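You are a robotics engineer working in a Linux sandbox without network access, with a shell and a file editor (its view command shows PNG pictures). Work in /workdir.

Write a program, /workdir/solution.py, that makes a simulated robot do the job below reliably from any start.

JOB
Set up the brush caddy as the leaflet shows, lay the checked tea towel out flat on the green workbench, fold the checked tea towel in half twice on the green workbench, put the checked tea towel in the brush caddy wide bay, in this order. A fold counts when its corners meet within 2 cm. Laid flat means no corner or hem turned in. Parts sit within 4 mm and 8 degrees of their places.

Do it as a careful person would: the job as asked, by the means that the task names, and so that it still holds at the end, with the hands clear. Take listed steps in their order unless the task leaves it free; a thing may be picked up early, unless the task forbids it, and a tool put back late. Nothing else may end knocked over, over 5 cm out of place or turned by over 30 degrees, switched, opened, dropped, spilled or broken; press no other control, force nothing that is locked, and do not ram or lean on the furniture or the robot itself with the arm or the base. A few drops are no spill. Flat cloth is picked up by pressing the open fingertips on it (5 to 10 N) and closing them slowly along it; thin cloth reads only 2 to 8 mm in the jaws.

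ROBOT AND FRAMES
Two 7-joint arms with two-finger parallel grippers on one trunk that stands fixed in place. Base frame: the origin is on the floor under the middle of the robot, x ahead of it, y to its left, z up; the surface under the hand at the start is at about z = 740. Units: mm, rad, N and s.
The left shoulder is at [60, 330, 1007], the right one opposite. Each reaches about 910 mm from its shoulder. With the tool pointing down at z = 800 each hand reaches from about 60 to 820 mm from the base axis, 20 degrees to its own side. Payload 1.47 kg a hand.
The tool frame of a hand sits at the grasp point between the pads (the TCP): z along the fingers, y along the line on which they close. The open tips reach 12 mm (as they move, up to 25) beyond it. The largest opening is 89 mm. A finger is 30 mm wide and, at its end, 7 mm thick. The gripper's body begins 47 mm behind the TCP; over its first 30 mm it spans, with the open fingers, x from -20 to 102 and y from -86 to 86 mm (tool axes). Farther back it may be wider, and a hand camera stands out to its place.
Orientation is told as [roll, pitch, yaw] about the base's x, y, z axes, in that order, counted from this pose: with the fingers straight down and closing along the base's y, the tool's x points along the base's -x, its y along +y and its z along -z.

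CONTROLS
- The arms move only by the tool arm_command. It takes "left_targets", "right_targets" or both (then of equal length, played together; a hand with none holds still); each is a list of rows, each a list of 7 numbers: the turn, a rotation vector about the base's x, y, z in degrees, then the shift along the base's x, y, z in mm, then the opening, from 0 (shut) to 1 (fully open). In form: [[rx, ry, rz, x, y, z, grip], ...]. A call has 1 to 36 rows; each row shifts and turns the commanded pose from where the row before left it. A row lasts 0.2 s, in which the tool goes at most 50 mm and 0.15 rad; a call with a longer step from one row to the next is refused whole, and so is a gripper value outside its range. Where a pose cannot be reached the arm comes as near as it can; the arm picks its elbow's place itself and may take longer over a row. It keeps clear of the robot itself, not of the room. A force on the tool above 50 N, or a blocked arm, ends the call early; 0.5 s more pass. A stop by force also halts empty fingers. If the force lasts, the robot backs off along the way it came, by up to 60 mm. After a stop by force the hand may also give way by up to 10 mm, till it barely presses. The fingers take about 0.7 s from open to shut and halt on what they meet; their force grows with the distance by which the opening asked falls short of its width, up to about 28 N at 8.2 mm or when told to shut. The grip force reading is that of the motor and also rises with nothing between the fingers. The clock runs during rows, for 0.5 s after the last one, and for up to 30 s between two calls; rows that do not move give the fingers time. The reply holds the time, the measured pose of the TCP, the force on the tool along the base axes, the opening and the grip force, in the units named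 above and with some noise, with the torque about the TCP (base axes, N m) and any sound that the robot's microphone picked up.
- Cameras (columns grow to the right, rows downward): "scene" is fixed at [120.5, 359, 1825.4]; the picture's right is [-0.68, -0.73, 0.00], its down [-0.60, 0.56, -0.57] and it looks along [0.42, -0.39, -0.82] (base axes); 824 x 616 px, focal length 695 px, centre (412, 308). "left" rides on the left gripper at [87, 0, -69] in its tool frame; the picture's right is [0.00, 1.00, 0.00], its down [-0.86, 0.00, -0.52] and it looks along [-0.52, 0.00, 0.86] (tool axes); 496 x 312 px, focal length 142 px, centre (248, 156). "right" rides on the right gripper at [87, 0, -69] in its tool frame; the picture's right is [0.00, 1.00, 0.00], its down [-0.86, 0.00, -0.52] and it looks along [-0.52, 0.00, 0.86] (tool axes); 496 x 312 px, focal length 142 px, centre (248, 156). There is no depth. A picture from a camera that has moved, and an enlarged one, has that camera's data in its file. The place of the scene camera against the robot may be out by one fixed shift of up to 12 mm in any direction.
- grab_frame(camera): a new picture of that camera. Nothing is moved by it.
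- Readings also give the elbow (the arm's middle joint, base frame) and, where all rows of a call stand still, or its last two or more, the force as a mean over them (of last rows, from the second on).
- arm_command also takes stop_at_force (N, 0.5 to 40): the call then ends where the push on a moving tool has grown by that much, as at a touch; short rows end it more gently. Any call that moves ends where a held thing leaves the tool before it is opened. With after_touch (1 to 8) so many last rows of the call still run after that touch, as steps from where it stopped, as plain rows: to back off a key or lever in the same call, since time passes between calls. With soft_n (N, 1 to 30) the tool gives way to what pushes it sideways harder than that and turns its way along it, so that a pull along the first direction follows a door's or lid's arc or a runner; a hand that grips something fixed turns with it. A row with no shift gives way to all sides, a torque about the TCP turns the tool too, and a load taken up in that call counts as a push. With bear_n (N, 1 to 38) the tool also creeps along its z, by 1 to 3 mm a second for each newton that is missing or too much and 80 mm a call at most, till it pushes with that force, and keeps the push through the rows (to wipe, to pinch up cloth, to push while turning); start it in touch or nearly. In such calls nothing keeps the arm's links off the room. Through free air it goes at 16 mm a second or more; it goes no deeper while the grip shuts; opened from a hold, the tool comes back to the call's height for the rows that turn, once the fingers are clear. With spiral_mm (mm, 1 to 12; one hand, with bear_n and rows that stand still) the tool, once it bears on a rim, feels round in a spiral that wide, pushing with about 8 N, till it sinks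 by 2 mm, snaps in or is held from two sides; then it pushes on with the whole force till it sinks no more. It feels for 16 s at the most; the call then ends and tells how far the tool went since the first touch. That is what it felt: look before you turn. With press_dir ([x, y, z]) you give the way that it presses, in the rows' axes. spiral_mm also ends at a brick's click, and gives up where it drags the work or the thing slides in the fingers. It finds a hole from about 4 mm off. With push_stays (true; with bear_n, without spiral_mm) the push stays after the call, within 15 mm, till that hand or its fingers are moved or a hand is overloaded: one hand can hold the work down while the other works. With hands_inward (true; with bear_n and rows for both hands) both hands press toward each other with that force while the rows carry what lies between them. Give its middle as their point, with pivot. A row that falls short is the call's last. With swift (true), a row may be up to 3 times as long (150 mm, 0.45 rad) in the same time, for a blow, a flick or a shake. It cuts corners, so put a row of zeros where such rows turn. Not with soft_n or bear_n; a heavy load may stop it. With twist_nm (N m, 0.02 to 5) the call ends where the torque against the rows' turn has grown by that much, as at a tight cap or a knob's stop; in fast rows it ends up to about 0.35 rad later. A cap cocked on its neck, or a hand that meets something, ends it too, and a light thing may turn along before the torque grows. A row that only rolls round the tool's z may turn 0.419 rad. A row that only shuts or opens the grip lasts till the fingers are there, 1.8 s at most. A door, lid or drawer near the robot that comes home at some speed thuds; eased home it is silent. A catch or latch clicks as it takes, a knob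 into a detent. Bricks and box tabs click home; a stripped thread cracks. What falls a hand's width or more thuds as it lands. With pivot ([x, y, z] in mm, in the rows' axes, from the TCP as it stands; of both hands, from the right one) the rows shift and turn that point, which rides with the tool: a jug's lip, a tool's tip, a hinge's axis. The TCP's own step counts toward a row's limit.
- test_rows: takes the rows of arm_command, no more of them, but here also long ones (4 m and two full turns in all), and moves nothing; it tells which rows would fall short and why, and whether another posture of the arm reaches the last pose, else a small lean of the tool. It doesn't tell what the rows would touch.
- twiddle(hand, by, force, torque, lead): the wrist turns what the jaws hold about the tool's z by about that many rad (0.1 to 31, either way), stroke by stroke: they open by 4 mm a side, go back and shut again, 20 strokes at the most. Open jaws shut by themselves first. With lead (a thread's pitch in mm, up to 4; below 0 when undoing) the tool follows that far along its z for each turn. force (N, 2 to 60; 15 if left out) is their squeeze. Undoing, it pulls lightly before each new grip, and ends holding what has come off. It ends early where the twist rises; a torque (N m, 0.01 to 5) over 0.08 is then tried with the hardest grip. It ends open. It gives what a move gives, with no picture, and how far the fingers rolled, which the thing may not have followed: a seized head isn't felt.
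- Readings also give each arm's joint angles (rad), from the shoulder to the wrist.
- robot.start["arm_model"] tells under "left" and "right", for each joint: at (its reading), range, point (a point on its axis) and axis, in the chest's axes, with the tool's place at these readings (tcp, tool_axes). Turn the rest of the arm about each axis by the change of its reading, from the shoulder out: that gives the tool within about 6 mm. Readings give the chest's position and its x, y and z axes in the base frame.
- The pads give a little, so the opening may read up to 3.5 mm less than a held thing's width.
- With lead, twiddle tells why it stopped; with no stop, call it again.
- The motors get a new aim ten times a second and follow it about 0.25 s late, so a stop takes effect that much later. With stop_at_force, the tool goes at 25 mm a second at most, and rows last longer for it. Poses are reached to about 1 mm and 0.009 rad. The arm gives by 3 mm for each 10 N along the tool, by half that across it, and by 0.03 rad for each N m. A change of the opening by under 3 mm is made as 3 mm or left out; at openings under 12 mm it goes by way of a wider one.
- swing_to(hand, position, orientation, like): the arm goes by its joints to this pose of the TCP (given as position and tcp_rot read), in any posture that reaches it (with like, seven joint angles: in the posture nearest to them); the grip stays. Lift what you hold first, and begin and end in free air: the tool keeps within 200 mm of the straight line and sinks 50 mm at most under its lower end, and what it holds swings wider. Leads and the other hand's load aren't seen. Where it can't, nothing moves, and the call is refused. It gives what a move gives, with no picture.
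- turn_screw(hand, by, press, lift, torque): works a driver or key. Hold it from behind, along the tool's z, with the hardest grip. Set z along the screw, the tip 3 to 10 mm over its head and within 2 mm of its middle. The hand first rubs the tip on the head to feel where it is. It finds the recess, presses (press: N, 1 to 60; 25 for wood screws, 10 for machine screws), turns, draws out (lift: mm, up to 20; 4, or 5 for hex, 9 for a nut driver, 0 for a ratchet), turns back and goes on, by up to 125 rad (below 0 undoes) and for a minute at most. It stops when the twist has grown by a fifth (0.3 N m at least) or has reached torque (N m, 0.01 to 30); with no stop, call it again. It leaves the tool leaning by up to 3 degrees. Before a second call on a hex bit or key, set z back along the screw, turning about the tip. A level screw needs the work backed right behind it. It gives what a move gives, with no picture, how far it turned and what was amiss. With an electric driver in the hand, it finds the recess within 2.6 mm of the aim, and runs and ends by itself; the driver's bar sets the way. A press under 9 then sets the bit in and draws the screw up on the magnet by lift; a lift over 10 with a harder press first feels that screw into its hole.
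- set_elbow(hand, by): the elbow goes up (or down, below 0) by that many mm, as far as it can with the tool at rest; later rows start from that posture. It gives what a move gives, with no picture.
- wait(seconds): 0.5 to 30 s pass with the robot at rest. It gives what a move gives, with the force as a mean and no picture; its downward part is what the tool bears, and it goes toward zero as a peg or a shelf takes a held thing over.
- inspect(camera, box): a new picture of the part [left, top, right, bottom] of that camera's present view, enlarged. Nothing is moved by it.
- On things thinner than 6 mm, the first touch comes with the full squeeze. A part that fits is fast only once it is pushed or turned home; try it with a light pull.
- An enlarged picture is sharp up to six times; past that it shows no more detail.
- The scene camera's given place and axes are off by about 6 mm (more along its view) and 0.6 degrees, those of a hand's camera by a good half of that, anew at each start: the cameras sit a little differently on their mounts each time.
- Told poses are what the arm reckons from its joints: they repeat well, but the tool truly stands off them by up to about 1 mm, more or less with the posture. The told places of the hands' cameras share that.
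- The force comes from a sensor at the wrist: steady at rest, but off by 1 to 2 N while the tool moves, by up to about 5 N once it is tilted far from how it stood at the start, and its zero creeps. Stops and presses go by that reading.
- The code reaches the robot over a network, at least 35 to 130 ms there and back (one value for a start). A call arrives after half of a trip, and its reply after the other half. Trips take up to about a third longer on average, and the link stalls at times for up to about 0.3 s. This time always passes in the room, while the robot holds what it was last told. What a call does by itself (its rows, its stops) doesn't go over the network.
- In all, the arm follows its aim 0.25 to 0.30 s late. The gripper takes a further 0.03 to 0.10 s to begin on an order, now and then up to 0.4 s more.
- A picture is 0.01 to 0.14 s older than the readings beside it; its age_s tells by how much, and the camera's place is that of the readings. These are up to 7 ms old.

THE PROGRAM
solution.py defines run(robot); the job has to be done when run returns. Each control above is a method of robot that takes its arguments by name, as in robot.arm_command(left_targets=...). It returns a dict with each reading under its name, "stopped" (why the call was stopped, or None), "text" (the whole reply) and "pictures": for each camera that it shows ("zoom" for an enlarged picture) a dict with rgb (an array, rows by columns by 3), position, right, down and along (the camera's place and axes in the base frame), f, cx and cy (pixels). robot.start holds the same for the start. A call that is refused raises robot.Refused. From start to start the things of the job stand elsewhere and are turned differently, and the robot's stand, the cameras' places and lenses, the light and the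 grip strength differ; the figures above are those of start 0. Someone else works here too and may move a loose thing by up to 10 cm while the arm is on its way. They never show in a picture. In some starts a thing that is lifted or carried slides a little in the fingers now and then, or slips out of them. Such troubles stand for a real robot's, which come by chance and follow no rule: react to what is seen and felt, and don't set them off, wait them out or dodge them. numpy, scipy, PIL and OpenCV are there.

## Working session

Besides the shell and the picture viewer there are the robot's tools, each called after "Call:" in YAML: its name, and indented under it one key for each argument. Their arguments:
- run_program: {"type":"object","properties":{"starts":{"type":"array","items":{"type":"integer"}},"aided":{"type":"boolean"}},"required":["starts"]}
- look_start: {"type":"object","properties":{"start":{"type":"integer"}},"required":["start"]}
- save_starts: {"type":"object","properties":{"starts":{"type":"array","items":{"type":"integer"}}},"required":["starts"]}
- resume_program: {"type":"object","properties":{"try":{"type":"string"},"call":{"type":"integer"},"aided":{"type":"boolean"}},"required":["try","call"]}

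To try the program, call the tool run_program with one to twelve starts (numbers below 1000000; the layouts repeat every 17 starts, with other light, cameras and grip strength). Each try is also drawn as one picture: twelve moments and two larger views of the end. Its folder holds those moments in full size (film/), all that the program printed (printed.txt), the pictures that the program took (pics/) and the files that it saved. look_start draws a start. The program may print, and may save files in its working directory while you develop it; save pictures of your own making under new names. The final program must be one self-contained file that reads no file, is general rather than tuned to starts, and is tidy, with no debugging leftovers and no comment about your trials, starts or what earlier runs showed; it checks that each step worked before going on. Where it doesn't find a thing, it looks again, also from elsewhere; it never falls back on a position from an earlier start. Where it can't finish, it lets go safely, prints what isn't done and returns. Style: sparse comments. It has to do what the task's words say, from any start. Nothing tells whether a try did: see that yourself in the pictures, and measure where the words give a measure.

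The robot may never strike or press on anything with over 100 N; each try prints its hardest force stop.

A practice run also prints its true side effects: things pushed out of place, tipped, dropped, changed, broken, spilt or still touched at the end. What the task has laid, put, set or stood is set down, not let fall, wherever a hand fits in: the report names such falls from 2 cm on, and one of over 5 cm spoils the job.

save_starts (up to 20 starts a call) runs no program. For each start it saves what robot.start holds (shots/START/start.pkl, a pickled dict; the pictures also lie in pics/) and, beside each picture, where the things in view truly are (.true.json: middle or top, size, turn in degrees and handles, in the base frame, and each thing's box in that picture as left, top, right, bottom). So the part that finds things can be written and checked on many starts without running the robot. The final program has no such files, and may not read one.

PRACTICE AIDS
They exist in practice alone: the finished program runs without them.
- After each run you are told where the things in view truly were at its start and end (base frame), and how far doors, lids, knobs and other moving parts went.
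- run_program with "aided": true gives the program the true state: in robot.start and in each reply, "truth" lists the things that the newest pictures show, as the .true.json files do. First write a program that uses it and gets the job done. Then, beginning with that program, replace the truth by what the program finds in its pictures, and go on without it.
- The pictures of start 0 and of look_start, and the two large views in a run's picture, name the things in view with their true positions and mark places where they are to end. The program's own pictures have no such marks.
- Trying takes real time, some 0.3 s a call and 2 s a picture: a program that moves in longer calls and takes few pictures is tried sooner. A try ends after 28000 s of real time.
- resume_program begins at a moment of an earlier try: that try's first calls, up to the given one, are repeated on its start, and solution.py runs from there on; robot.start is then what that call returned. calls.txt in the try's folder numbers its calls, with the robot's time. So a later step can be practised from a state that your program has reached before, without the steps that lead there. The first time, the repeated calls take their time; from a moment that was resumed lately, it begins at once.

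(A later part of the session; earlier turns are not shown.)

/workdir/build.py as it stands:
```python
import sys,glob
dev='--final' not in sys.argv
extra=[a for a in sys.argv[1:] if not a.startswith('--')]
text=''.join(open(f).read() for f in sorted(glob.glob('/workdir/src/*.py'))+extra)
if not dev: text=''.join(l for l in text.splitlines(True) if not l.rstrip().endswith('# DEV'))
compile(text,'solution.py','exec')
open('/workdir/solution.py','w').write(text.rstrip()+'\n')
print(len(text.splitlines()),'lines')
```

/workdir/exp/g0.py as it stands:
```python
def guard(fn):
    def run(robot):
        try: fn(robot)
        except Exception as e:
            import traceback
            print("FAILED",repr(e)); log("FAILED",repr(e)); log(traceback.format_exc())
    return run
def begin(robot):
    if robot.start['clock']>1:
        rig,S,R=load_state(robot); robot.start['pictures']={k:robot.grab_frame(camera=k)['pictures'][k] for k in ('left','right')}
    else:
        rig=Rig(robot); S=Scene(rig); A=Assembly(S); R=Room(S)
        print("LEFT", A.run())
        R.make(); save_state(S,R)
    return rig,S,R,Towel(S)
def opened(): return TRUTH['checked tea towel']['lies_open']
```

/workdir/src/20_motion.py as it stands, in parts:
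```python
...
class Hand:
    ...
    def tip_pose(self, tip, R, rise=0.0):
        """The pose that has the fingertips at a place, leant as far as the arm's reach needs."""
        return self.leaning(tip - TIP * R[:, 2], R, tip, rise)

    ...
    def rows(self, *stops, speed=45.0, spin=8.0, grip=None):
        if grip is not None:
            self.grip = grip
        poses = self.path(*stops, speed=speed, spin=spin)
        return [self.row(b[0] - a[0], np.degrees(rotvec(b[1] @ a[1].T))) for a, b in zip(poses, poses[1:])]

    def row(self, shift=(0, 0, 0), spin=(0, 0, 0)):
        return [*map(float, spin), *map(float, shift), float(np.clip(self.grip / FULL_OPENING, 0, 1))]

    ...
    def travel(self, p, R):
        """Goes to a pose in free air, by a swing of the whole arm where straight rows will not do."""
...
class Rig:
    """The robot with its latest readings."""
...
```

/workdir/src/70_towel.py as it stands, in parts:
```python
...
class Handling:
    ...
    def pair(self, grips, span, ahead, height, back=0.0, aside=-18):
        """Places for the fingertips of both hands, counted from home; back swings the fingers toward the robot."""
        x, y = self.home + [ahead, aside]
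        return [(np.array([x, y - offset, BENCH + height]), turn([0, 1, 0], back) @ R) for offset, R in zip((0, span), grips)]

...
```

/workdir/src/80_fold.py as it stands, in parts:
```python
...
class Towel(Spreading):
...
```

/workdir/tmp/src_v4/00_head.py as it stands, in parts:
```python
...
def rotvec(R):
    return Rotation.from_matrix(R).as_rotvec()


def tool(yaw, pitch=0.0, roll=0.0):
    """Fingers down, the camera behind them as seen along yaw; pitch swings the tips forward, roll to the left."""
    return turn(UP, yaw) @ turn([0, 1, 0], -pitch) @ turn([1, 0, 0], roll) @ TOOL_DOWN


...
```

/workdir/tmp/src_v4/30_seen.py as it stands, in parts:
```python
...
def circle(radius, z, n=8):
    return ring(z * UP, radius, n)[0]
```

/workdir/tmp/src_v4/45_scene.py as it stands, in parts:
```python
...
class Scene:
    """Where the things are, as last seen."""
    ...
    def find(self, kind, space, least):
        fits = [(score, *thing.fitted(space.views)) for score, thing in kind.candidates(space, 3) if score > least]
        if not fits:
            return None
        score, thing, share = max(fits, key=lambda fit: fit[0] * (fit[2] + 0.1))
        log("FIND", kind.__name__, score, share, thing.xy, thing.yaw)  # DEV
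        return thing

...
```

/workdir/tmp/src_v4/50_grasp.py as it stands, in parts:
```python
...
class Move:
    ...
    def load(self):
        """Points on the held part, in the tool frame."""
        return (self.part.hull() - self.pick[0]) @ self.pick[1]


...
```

View /workdir/tmp/m.png

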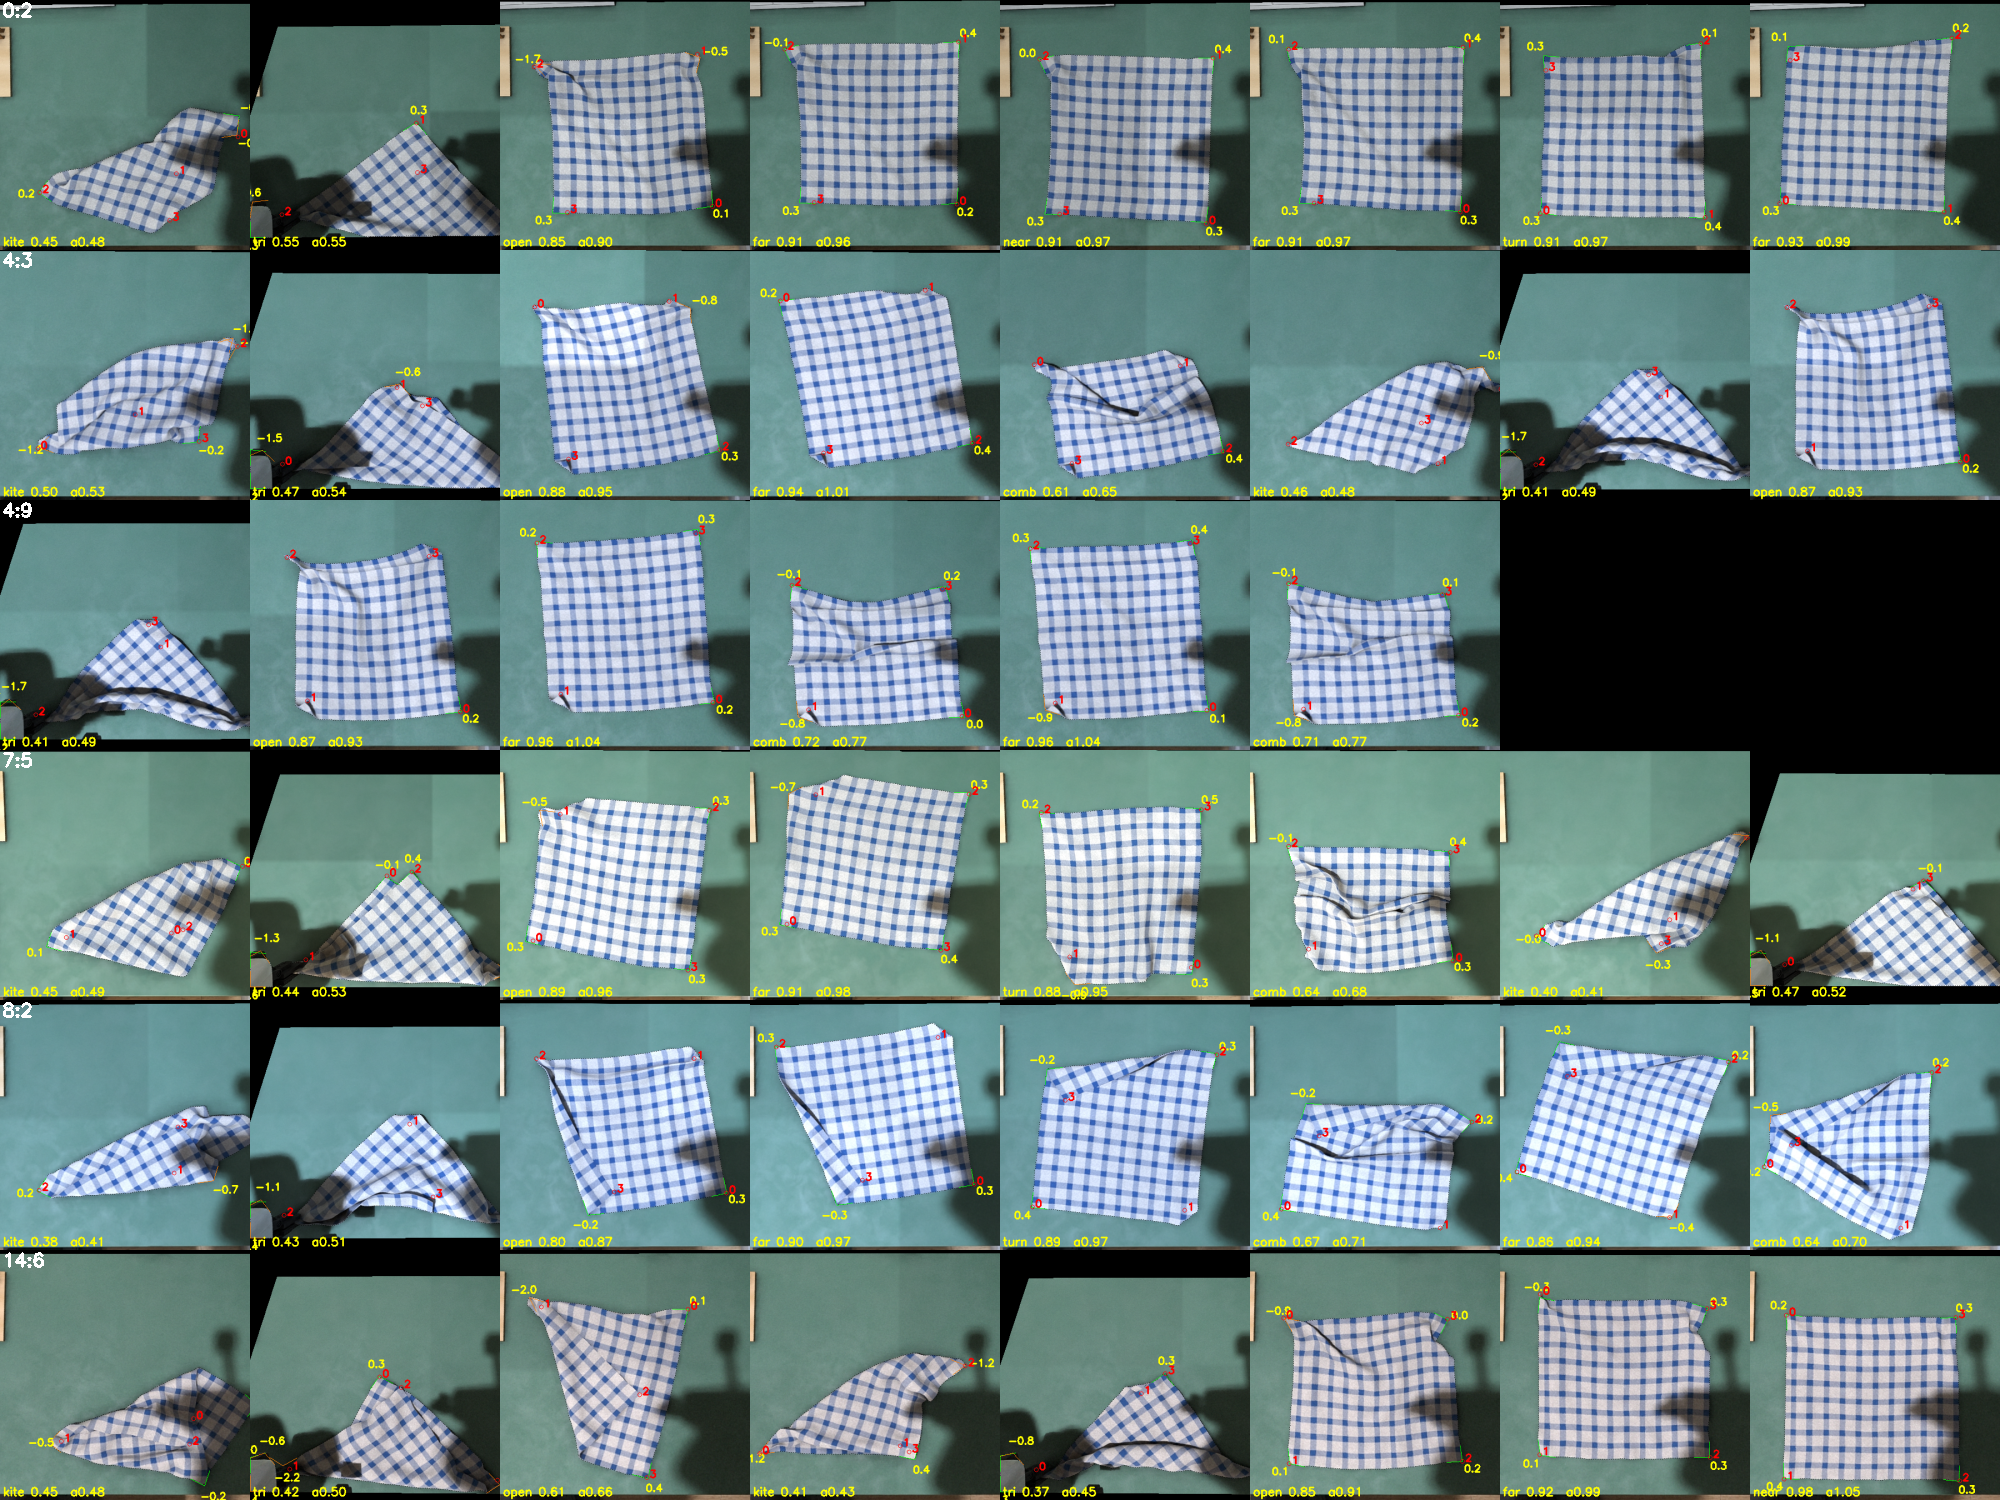

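```bash
cd /workdir; cat > tmp/heaps.py <<'E'
import sys,cv2,json,numpy as np
run=sys.argv[1]; k=int(sys.argv[2]); ims=[]; S=int(sys.argv[4]) if len(sys.argv)>4 else 150
for s in sys.argv[3].split():
    f=f'runs/{run}_start{s}/plan{k:02d}'; d=json.load(open(f+'.json')); im=cv2.imread(f+'.png'); o=np.array(d['origin']); t=d['truth']; C=np.array(t['own_corners'])
    c=np.int32(o-np.array(t['centre'])[:2]); im=np.pad(im,((300,300),(300,300),(0,0)))[c[0]+300-S:c[0]+300+S,c[1]+300-S:c[1]+300+S]; z=250/S; im=cv2.resize(im,None,fx=z,fy=z,interpolation=cv2.INTER_CUBIC)
    for i,p in enumerate(C):
        u=tuple(np.int32(((o-p[:2])-c+S)*z)[::-1].tolist()); cv2.circle(im,u,5,(0,0,255),1); cv2.putText(im,'%d:%d'%(i,p[2]-740),(u[0]+6,u[1]-6),0,.55,(0,0,255),2)
    cv2.putText(im,s,(4,22),0,.8,(0,255,255),2); ims.append(im)
ims+=[ims[0]*0]*(-len(ims)%4); cv2.imwrite('tmp/m.png',np.vstack([np.hstack(ims[k:k+4]) for k in range(0,len(ims),4)]))
E
python3 tmp/heaps.py 077 1 "0 1 2 3 4 6 7 8 10 13 14 15"
```

```text
(no output)
```

View /workdir/tmp/m.png

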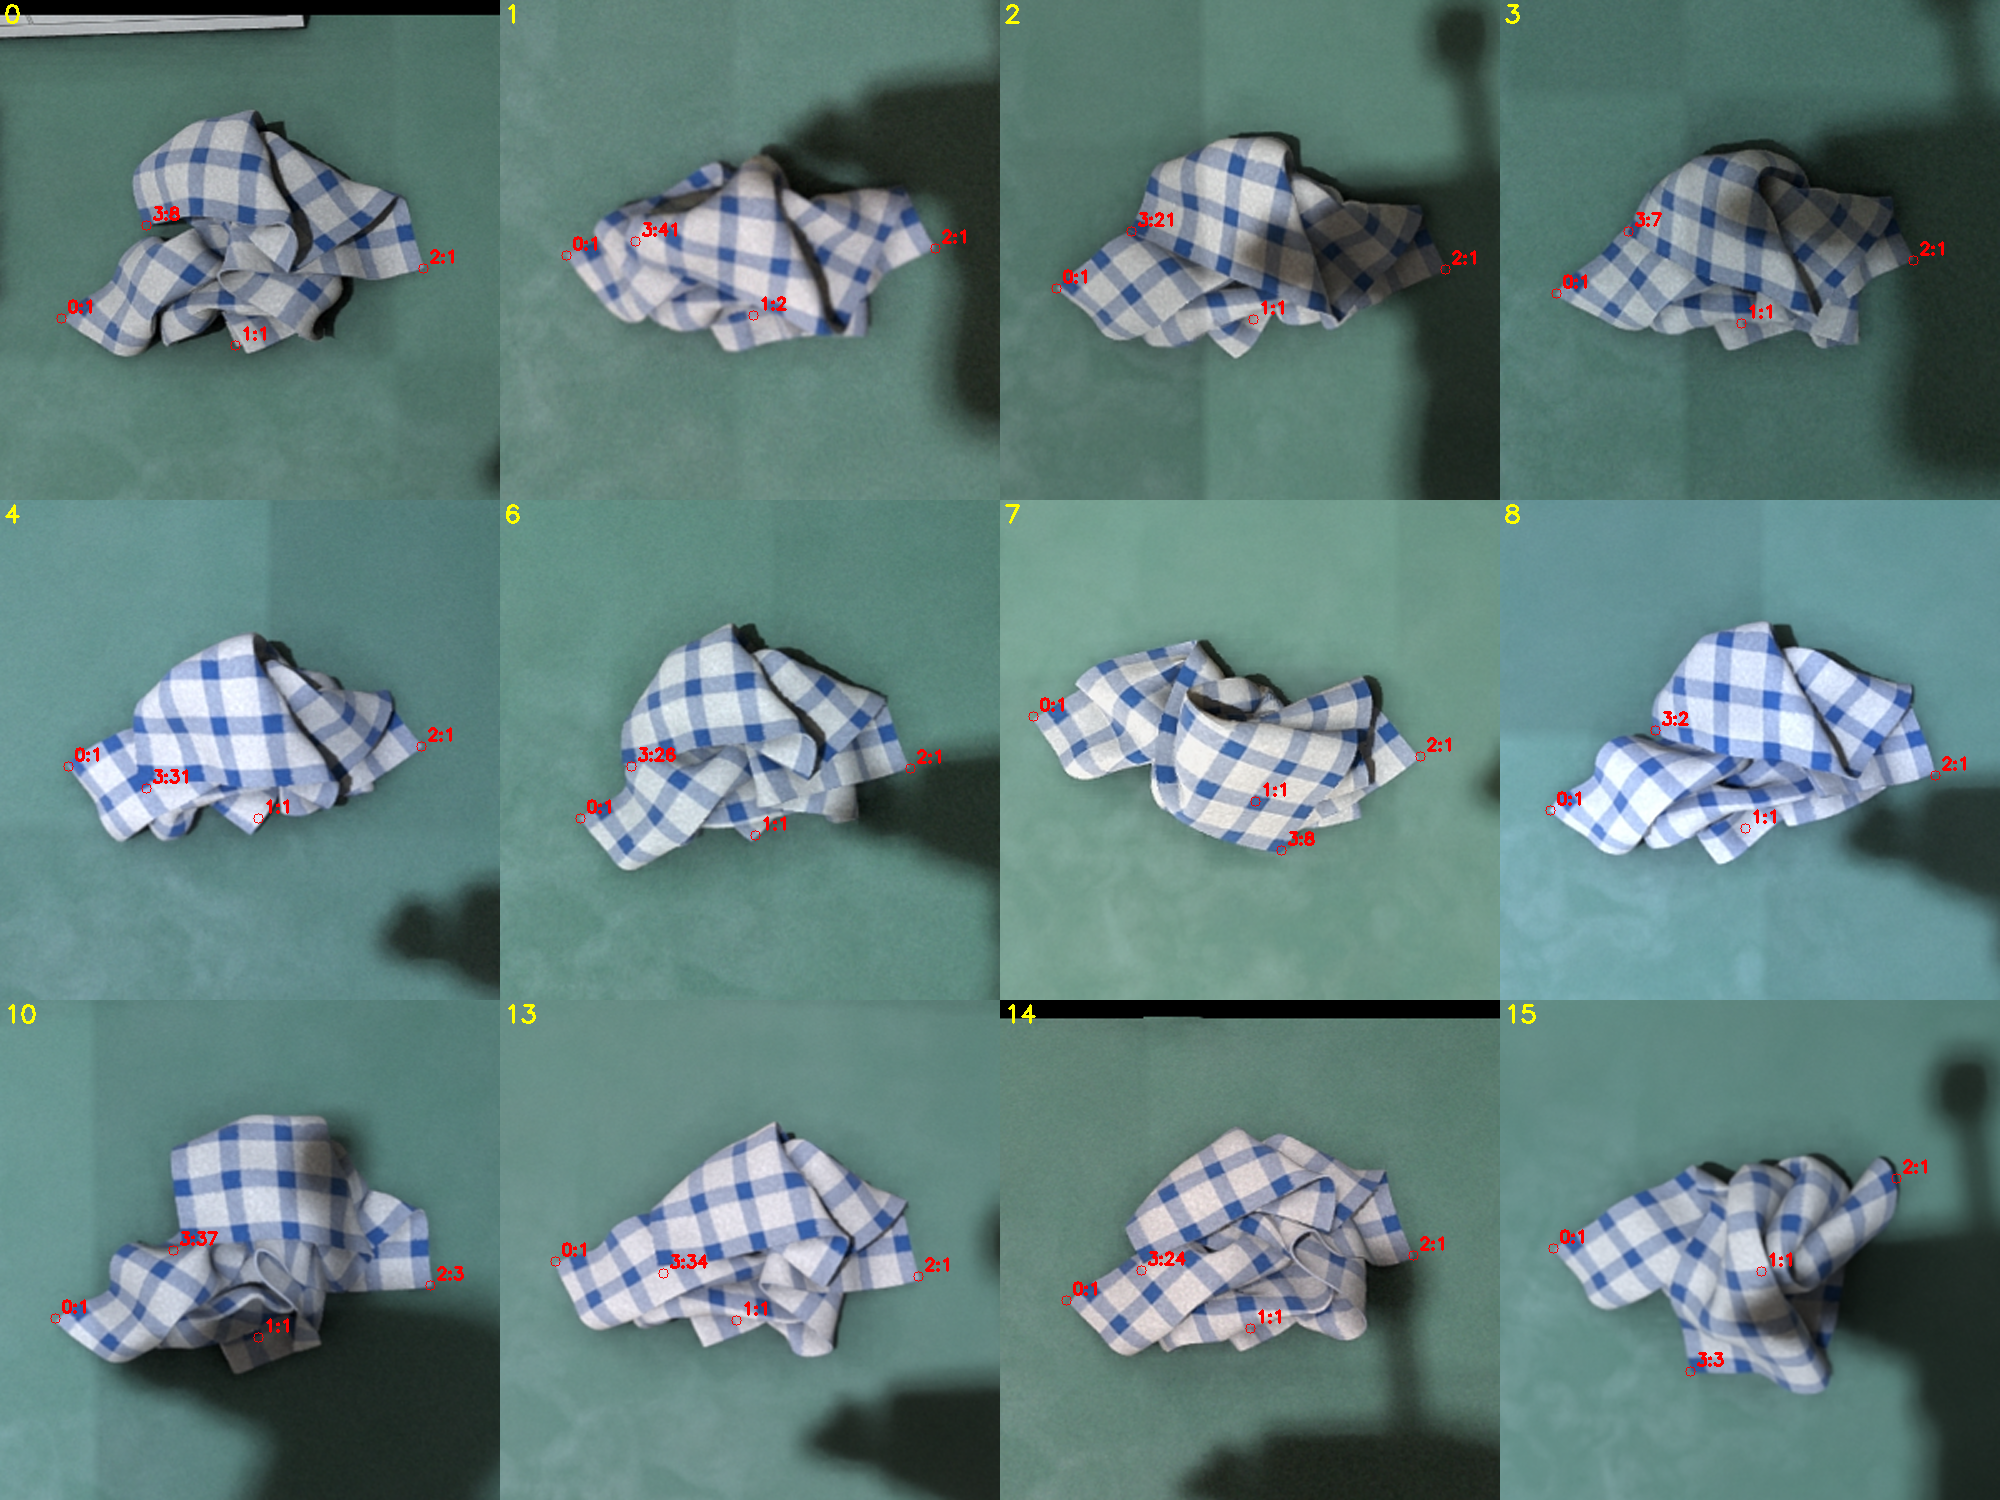

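```bash
cd /workdir; cat > exp/w0.py <<'E'
@guard
def run(robot):
    rig=Rig(robot); S=Scene(rig); S.front,S.left_edge=203.,197.; T=Towel(S); T.home=np.array([262.,-245]); L,H=T.left,T.right
    def test(name,grips,span,heights,aside=-18,backs=(25,)):
        for back in backs:
            out=[]
            for h in heights:
                stop=T.pair(grips,span,203-25-262,h,back,aside); rows={}
                for hand,(tip,R) in zip((L,H),stop):
                    p,R=hand.tip_pose(tip,R); rows[hand.side+'_targets']=[hand.row((p-hand.p)/4,np.degrees(rotvec(R@hand.R.T))/4)]*4
                t=robot.test_rows(**rows)['text']; out.append('%d:%s'%(h,t[t.find('short'):][:28].replace('\n',' ')+('*' if 'meet' in t else '') if 'short' in t else 'ok'))
            print(name,back,out)
    def go(grips,span,aside=-18):
        for hand,(tip,R) in reversed(list(zip((L,H),T.pair(grips,span,60,325,10,aside)))): hand.grip=0; hand.travel(*hand.tip_pose(tip,R))
    for grips,span,name in (((tool(65),tool(115)),220,'65/115'),((tool(90),tool(90)),220,'90/90'),((tool(90),tool(270)),255,'90/270')):
        go(grips,span); test(name,grips,span,(325,250,180,120,60),backs=(25,35))
    test('tri',(tool(90),tool(270)),380,(240,150,60))
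    grips=(tool(90,-30),tool(90,10)); go(grips,96,-105)
    for aside in (-105,-75,-135): test('fold2 %d'%aside,grips,96,(165,110,60),aside,(25,35))
    print(robot.test_rows(left_targets=[L.row([-200,0,0])])['text'][:400])
E
python3 build.py exp/g0.py exp/w0.py
```

```text
2336 lines
```

```bash
cd /workdir && ls && wc -l src/*.py && ls runs | tail -20 && cat exp/g0.py exp/w0.py
```

```text
build.py
cl.sh
devlib.py
exp
last.sh
lastn.sh
mock.py
mock2.py
montage.py
pics
r.sh
rows.py
runs
seats.py
seq.py
shots
solution.py
src
start0
t_kin.py
tmp
tops.py
tops.sh
    73 src/00_head.py
    71 src/01_dev.py
   143 src/05_view.py
    62 src/10_kin.py
   237 src/20_motion.py
    98 src/30_seen.py
   304 src/35_things.py
    71 src/40_vantage.py
   130 src/45_scene.py
   134 src/50_grasp.py
   287 src/55_assembly.py
    74 src/57_room.py
   161 src/60_towel_seen.py
   215 src/70_towel.py
   165 src/75_spread.py
    75 src/80_fold.py
  2300 total
069_start8
070_start8
071_start8
072_start8
073_start8
074_start8
075_start8
076_start8
077_start0
077_start1
077_start10
077_start13
077_start14
077_start15
077_start2
077_start3
077_start4
077_start6
077_start7
077_start8
def guard(fn):
    def run(robot):
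        try: fn(robot)
        except Exception as e:
            import traceback
            print("FAILED",repr(e)); log("FAILED",repr(e)); log(traceback.format_exc())
    return run
def begin(robot):
    if robot.start['clock']>1:
        rig,S,R=load_state(robot); robot.start['pictures']={k:robot.grab_frame(camera=k)['pictures'][k] for k in ('left','right')}
    else:
        rig=Rig(robot); S=Scene(rig); A=Assembly(S); R=Room(S)
        print("LEFT", A.run())
        R.make(); save_state(S,R)
    return rig,S,R,Towel(S)
def opened(): return TRUTH['checked tea towel']['lies_open']
@guard
def run(robot):
    rig=Rig(robot); S=Scene(rig); S.front,S.left_edge=203.,197.; T=Towel(S); T.home=np.array([262.,-245]); L,H=T.left,T.right
    def test(name,grips,span,heights,aside=-18,backs=(25,)):
        for back in backs:
            out=[]
            for h in heights:
                stop=T.pair(grips,span,203-25-262,h,back,aside); rows={}
                for hand,(tip,R) in zip((L,H),stop):
                    p,R=hand.tip_pose(tip,R); rows[hand.side+'_targets']=[hand.row((p-hand.p)/4,np.degrees(rotvec(R@hand.R.T))/4)]*4
                t=robot.test_rows(**rows)['text']; out.append('%d:%s'%(h,t[t.find('short'):][:28].replace('\n',' ')+('*' if 'meet' in t else '') if 'short' in t else 'ok'))
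            print(name,back,out)
    def go(grips,span,aside=-18):
        for hand,(tip,R) in reversed(list(zip((L,H),T.pair(grips,span,60,325,10,aside)))): hand.grip=0; hand.travel(*hand.tip_pose(tip,R))
    for grips,span,name in (((tool(65),tool(115)),220,'65/115'),((tool(90),tool(90)),220,'90/90'),((tool(90),tool(270)),255,'90/270')):
        go(grips,span); test(name,grips,span,(325,250,180,120,60),backs=(25,35))
    test('tri',(tool(90),tool(270)),380,(240,150,60))
    grips=(tool(90,-30),tool(90,10)); go(grips,96,-105)
    for aside in (-105,-75,-135): test('fold2 %d'%aside,grips,96,(165,110,60),aside,(25,35))
    print(robot.test_rows(left_targets=[L.row([-200,0,0])])['text'][:400])
```

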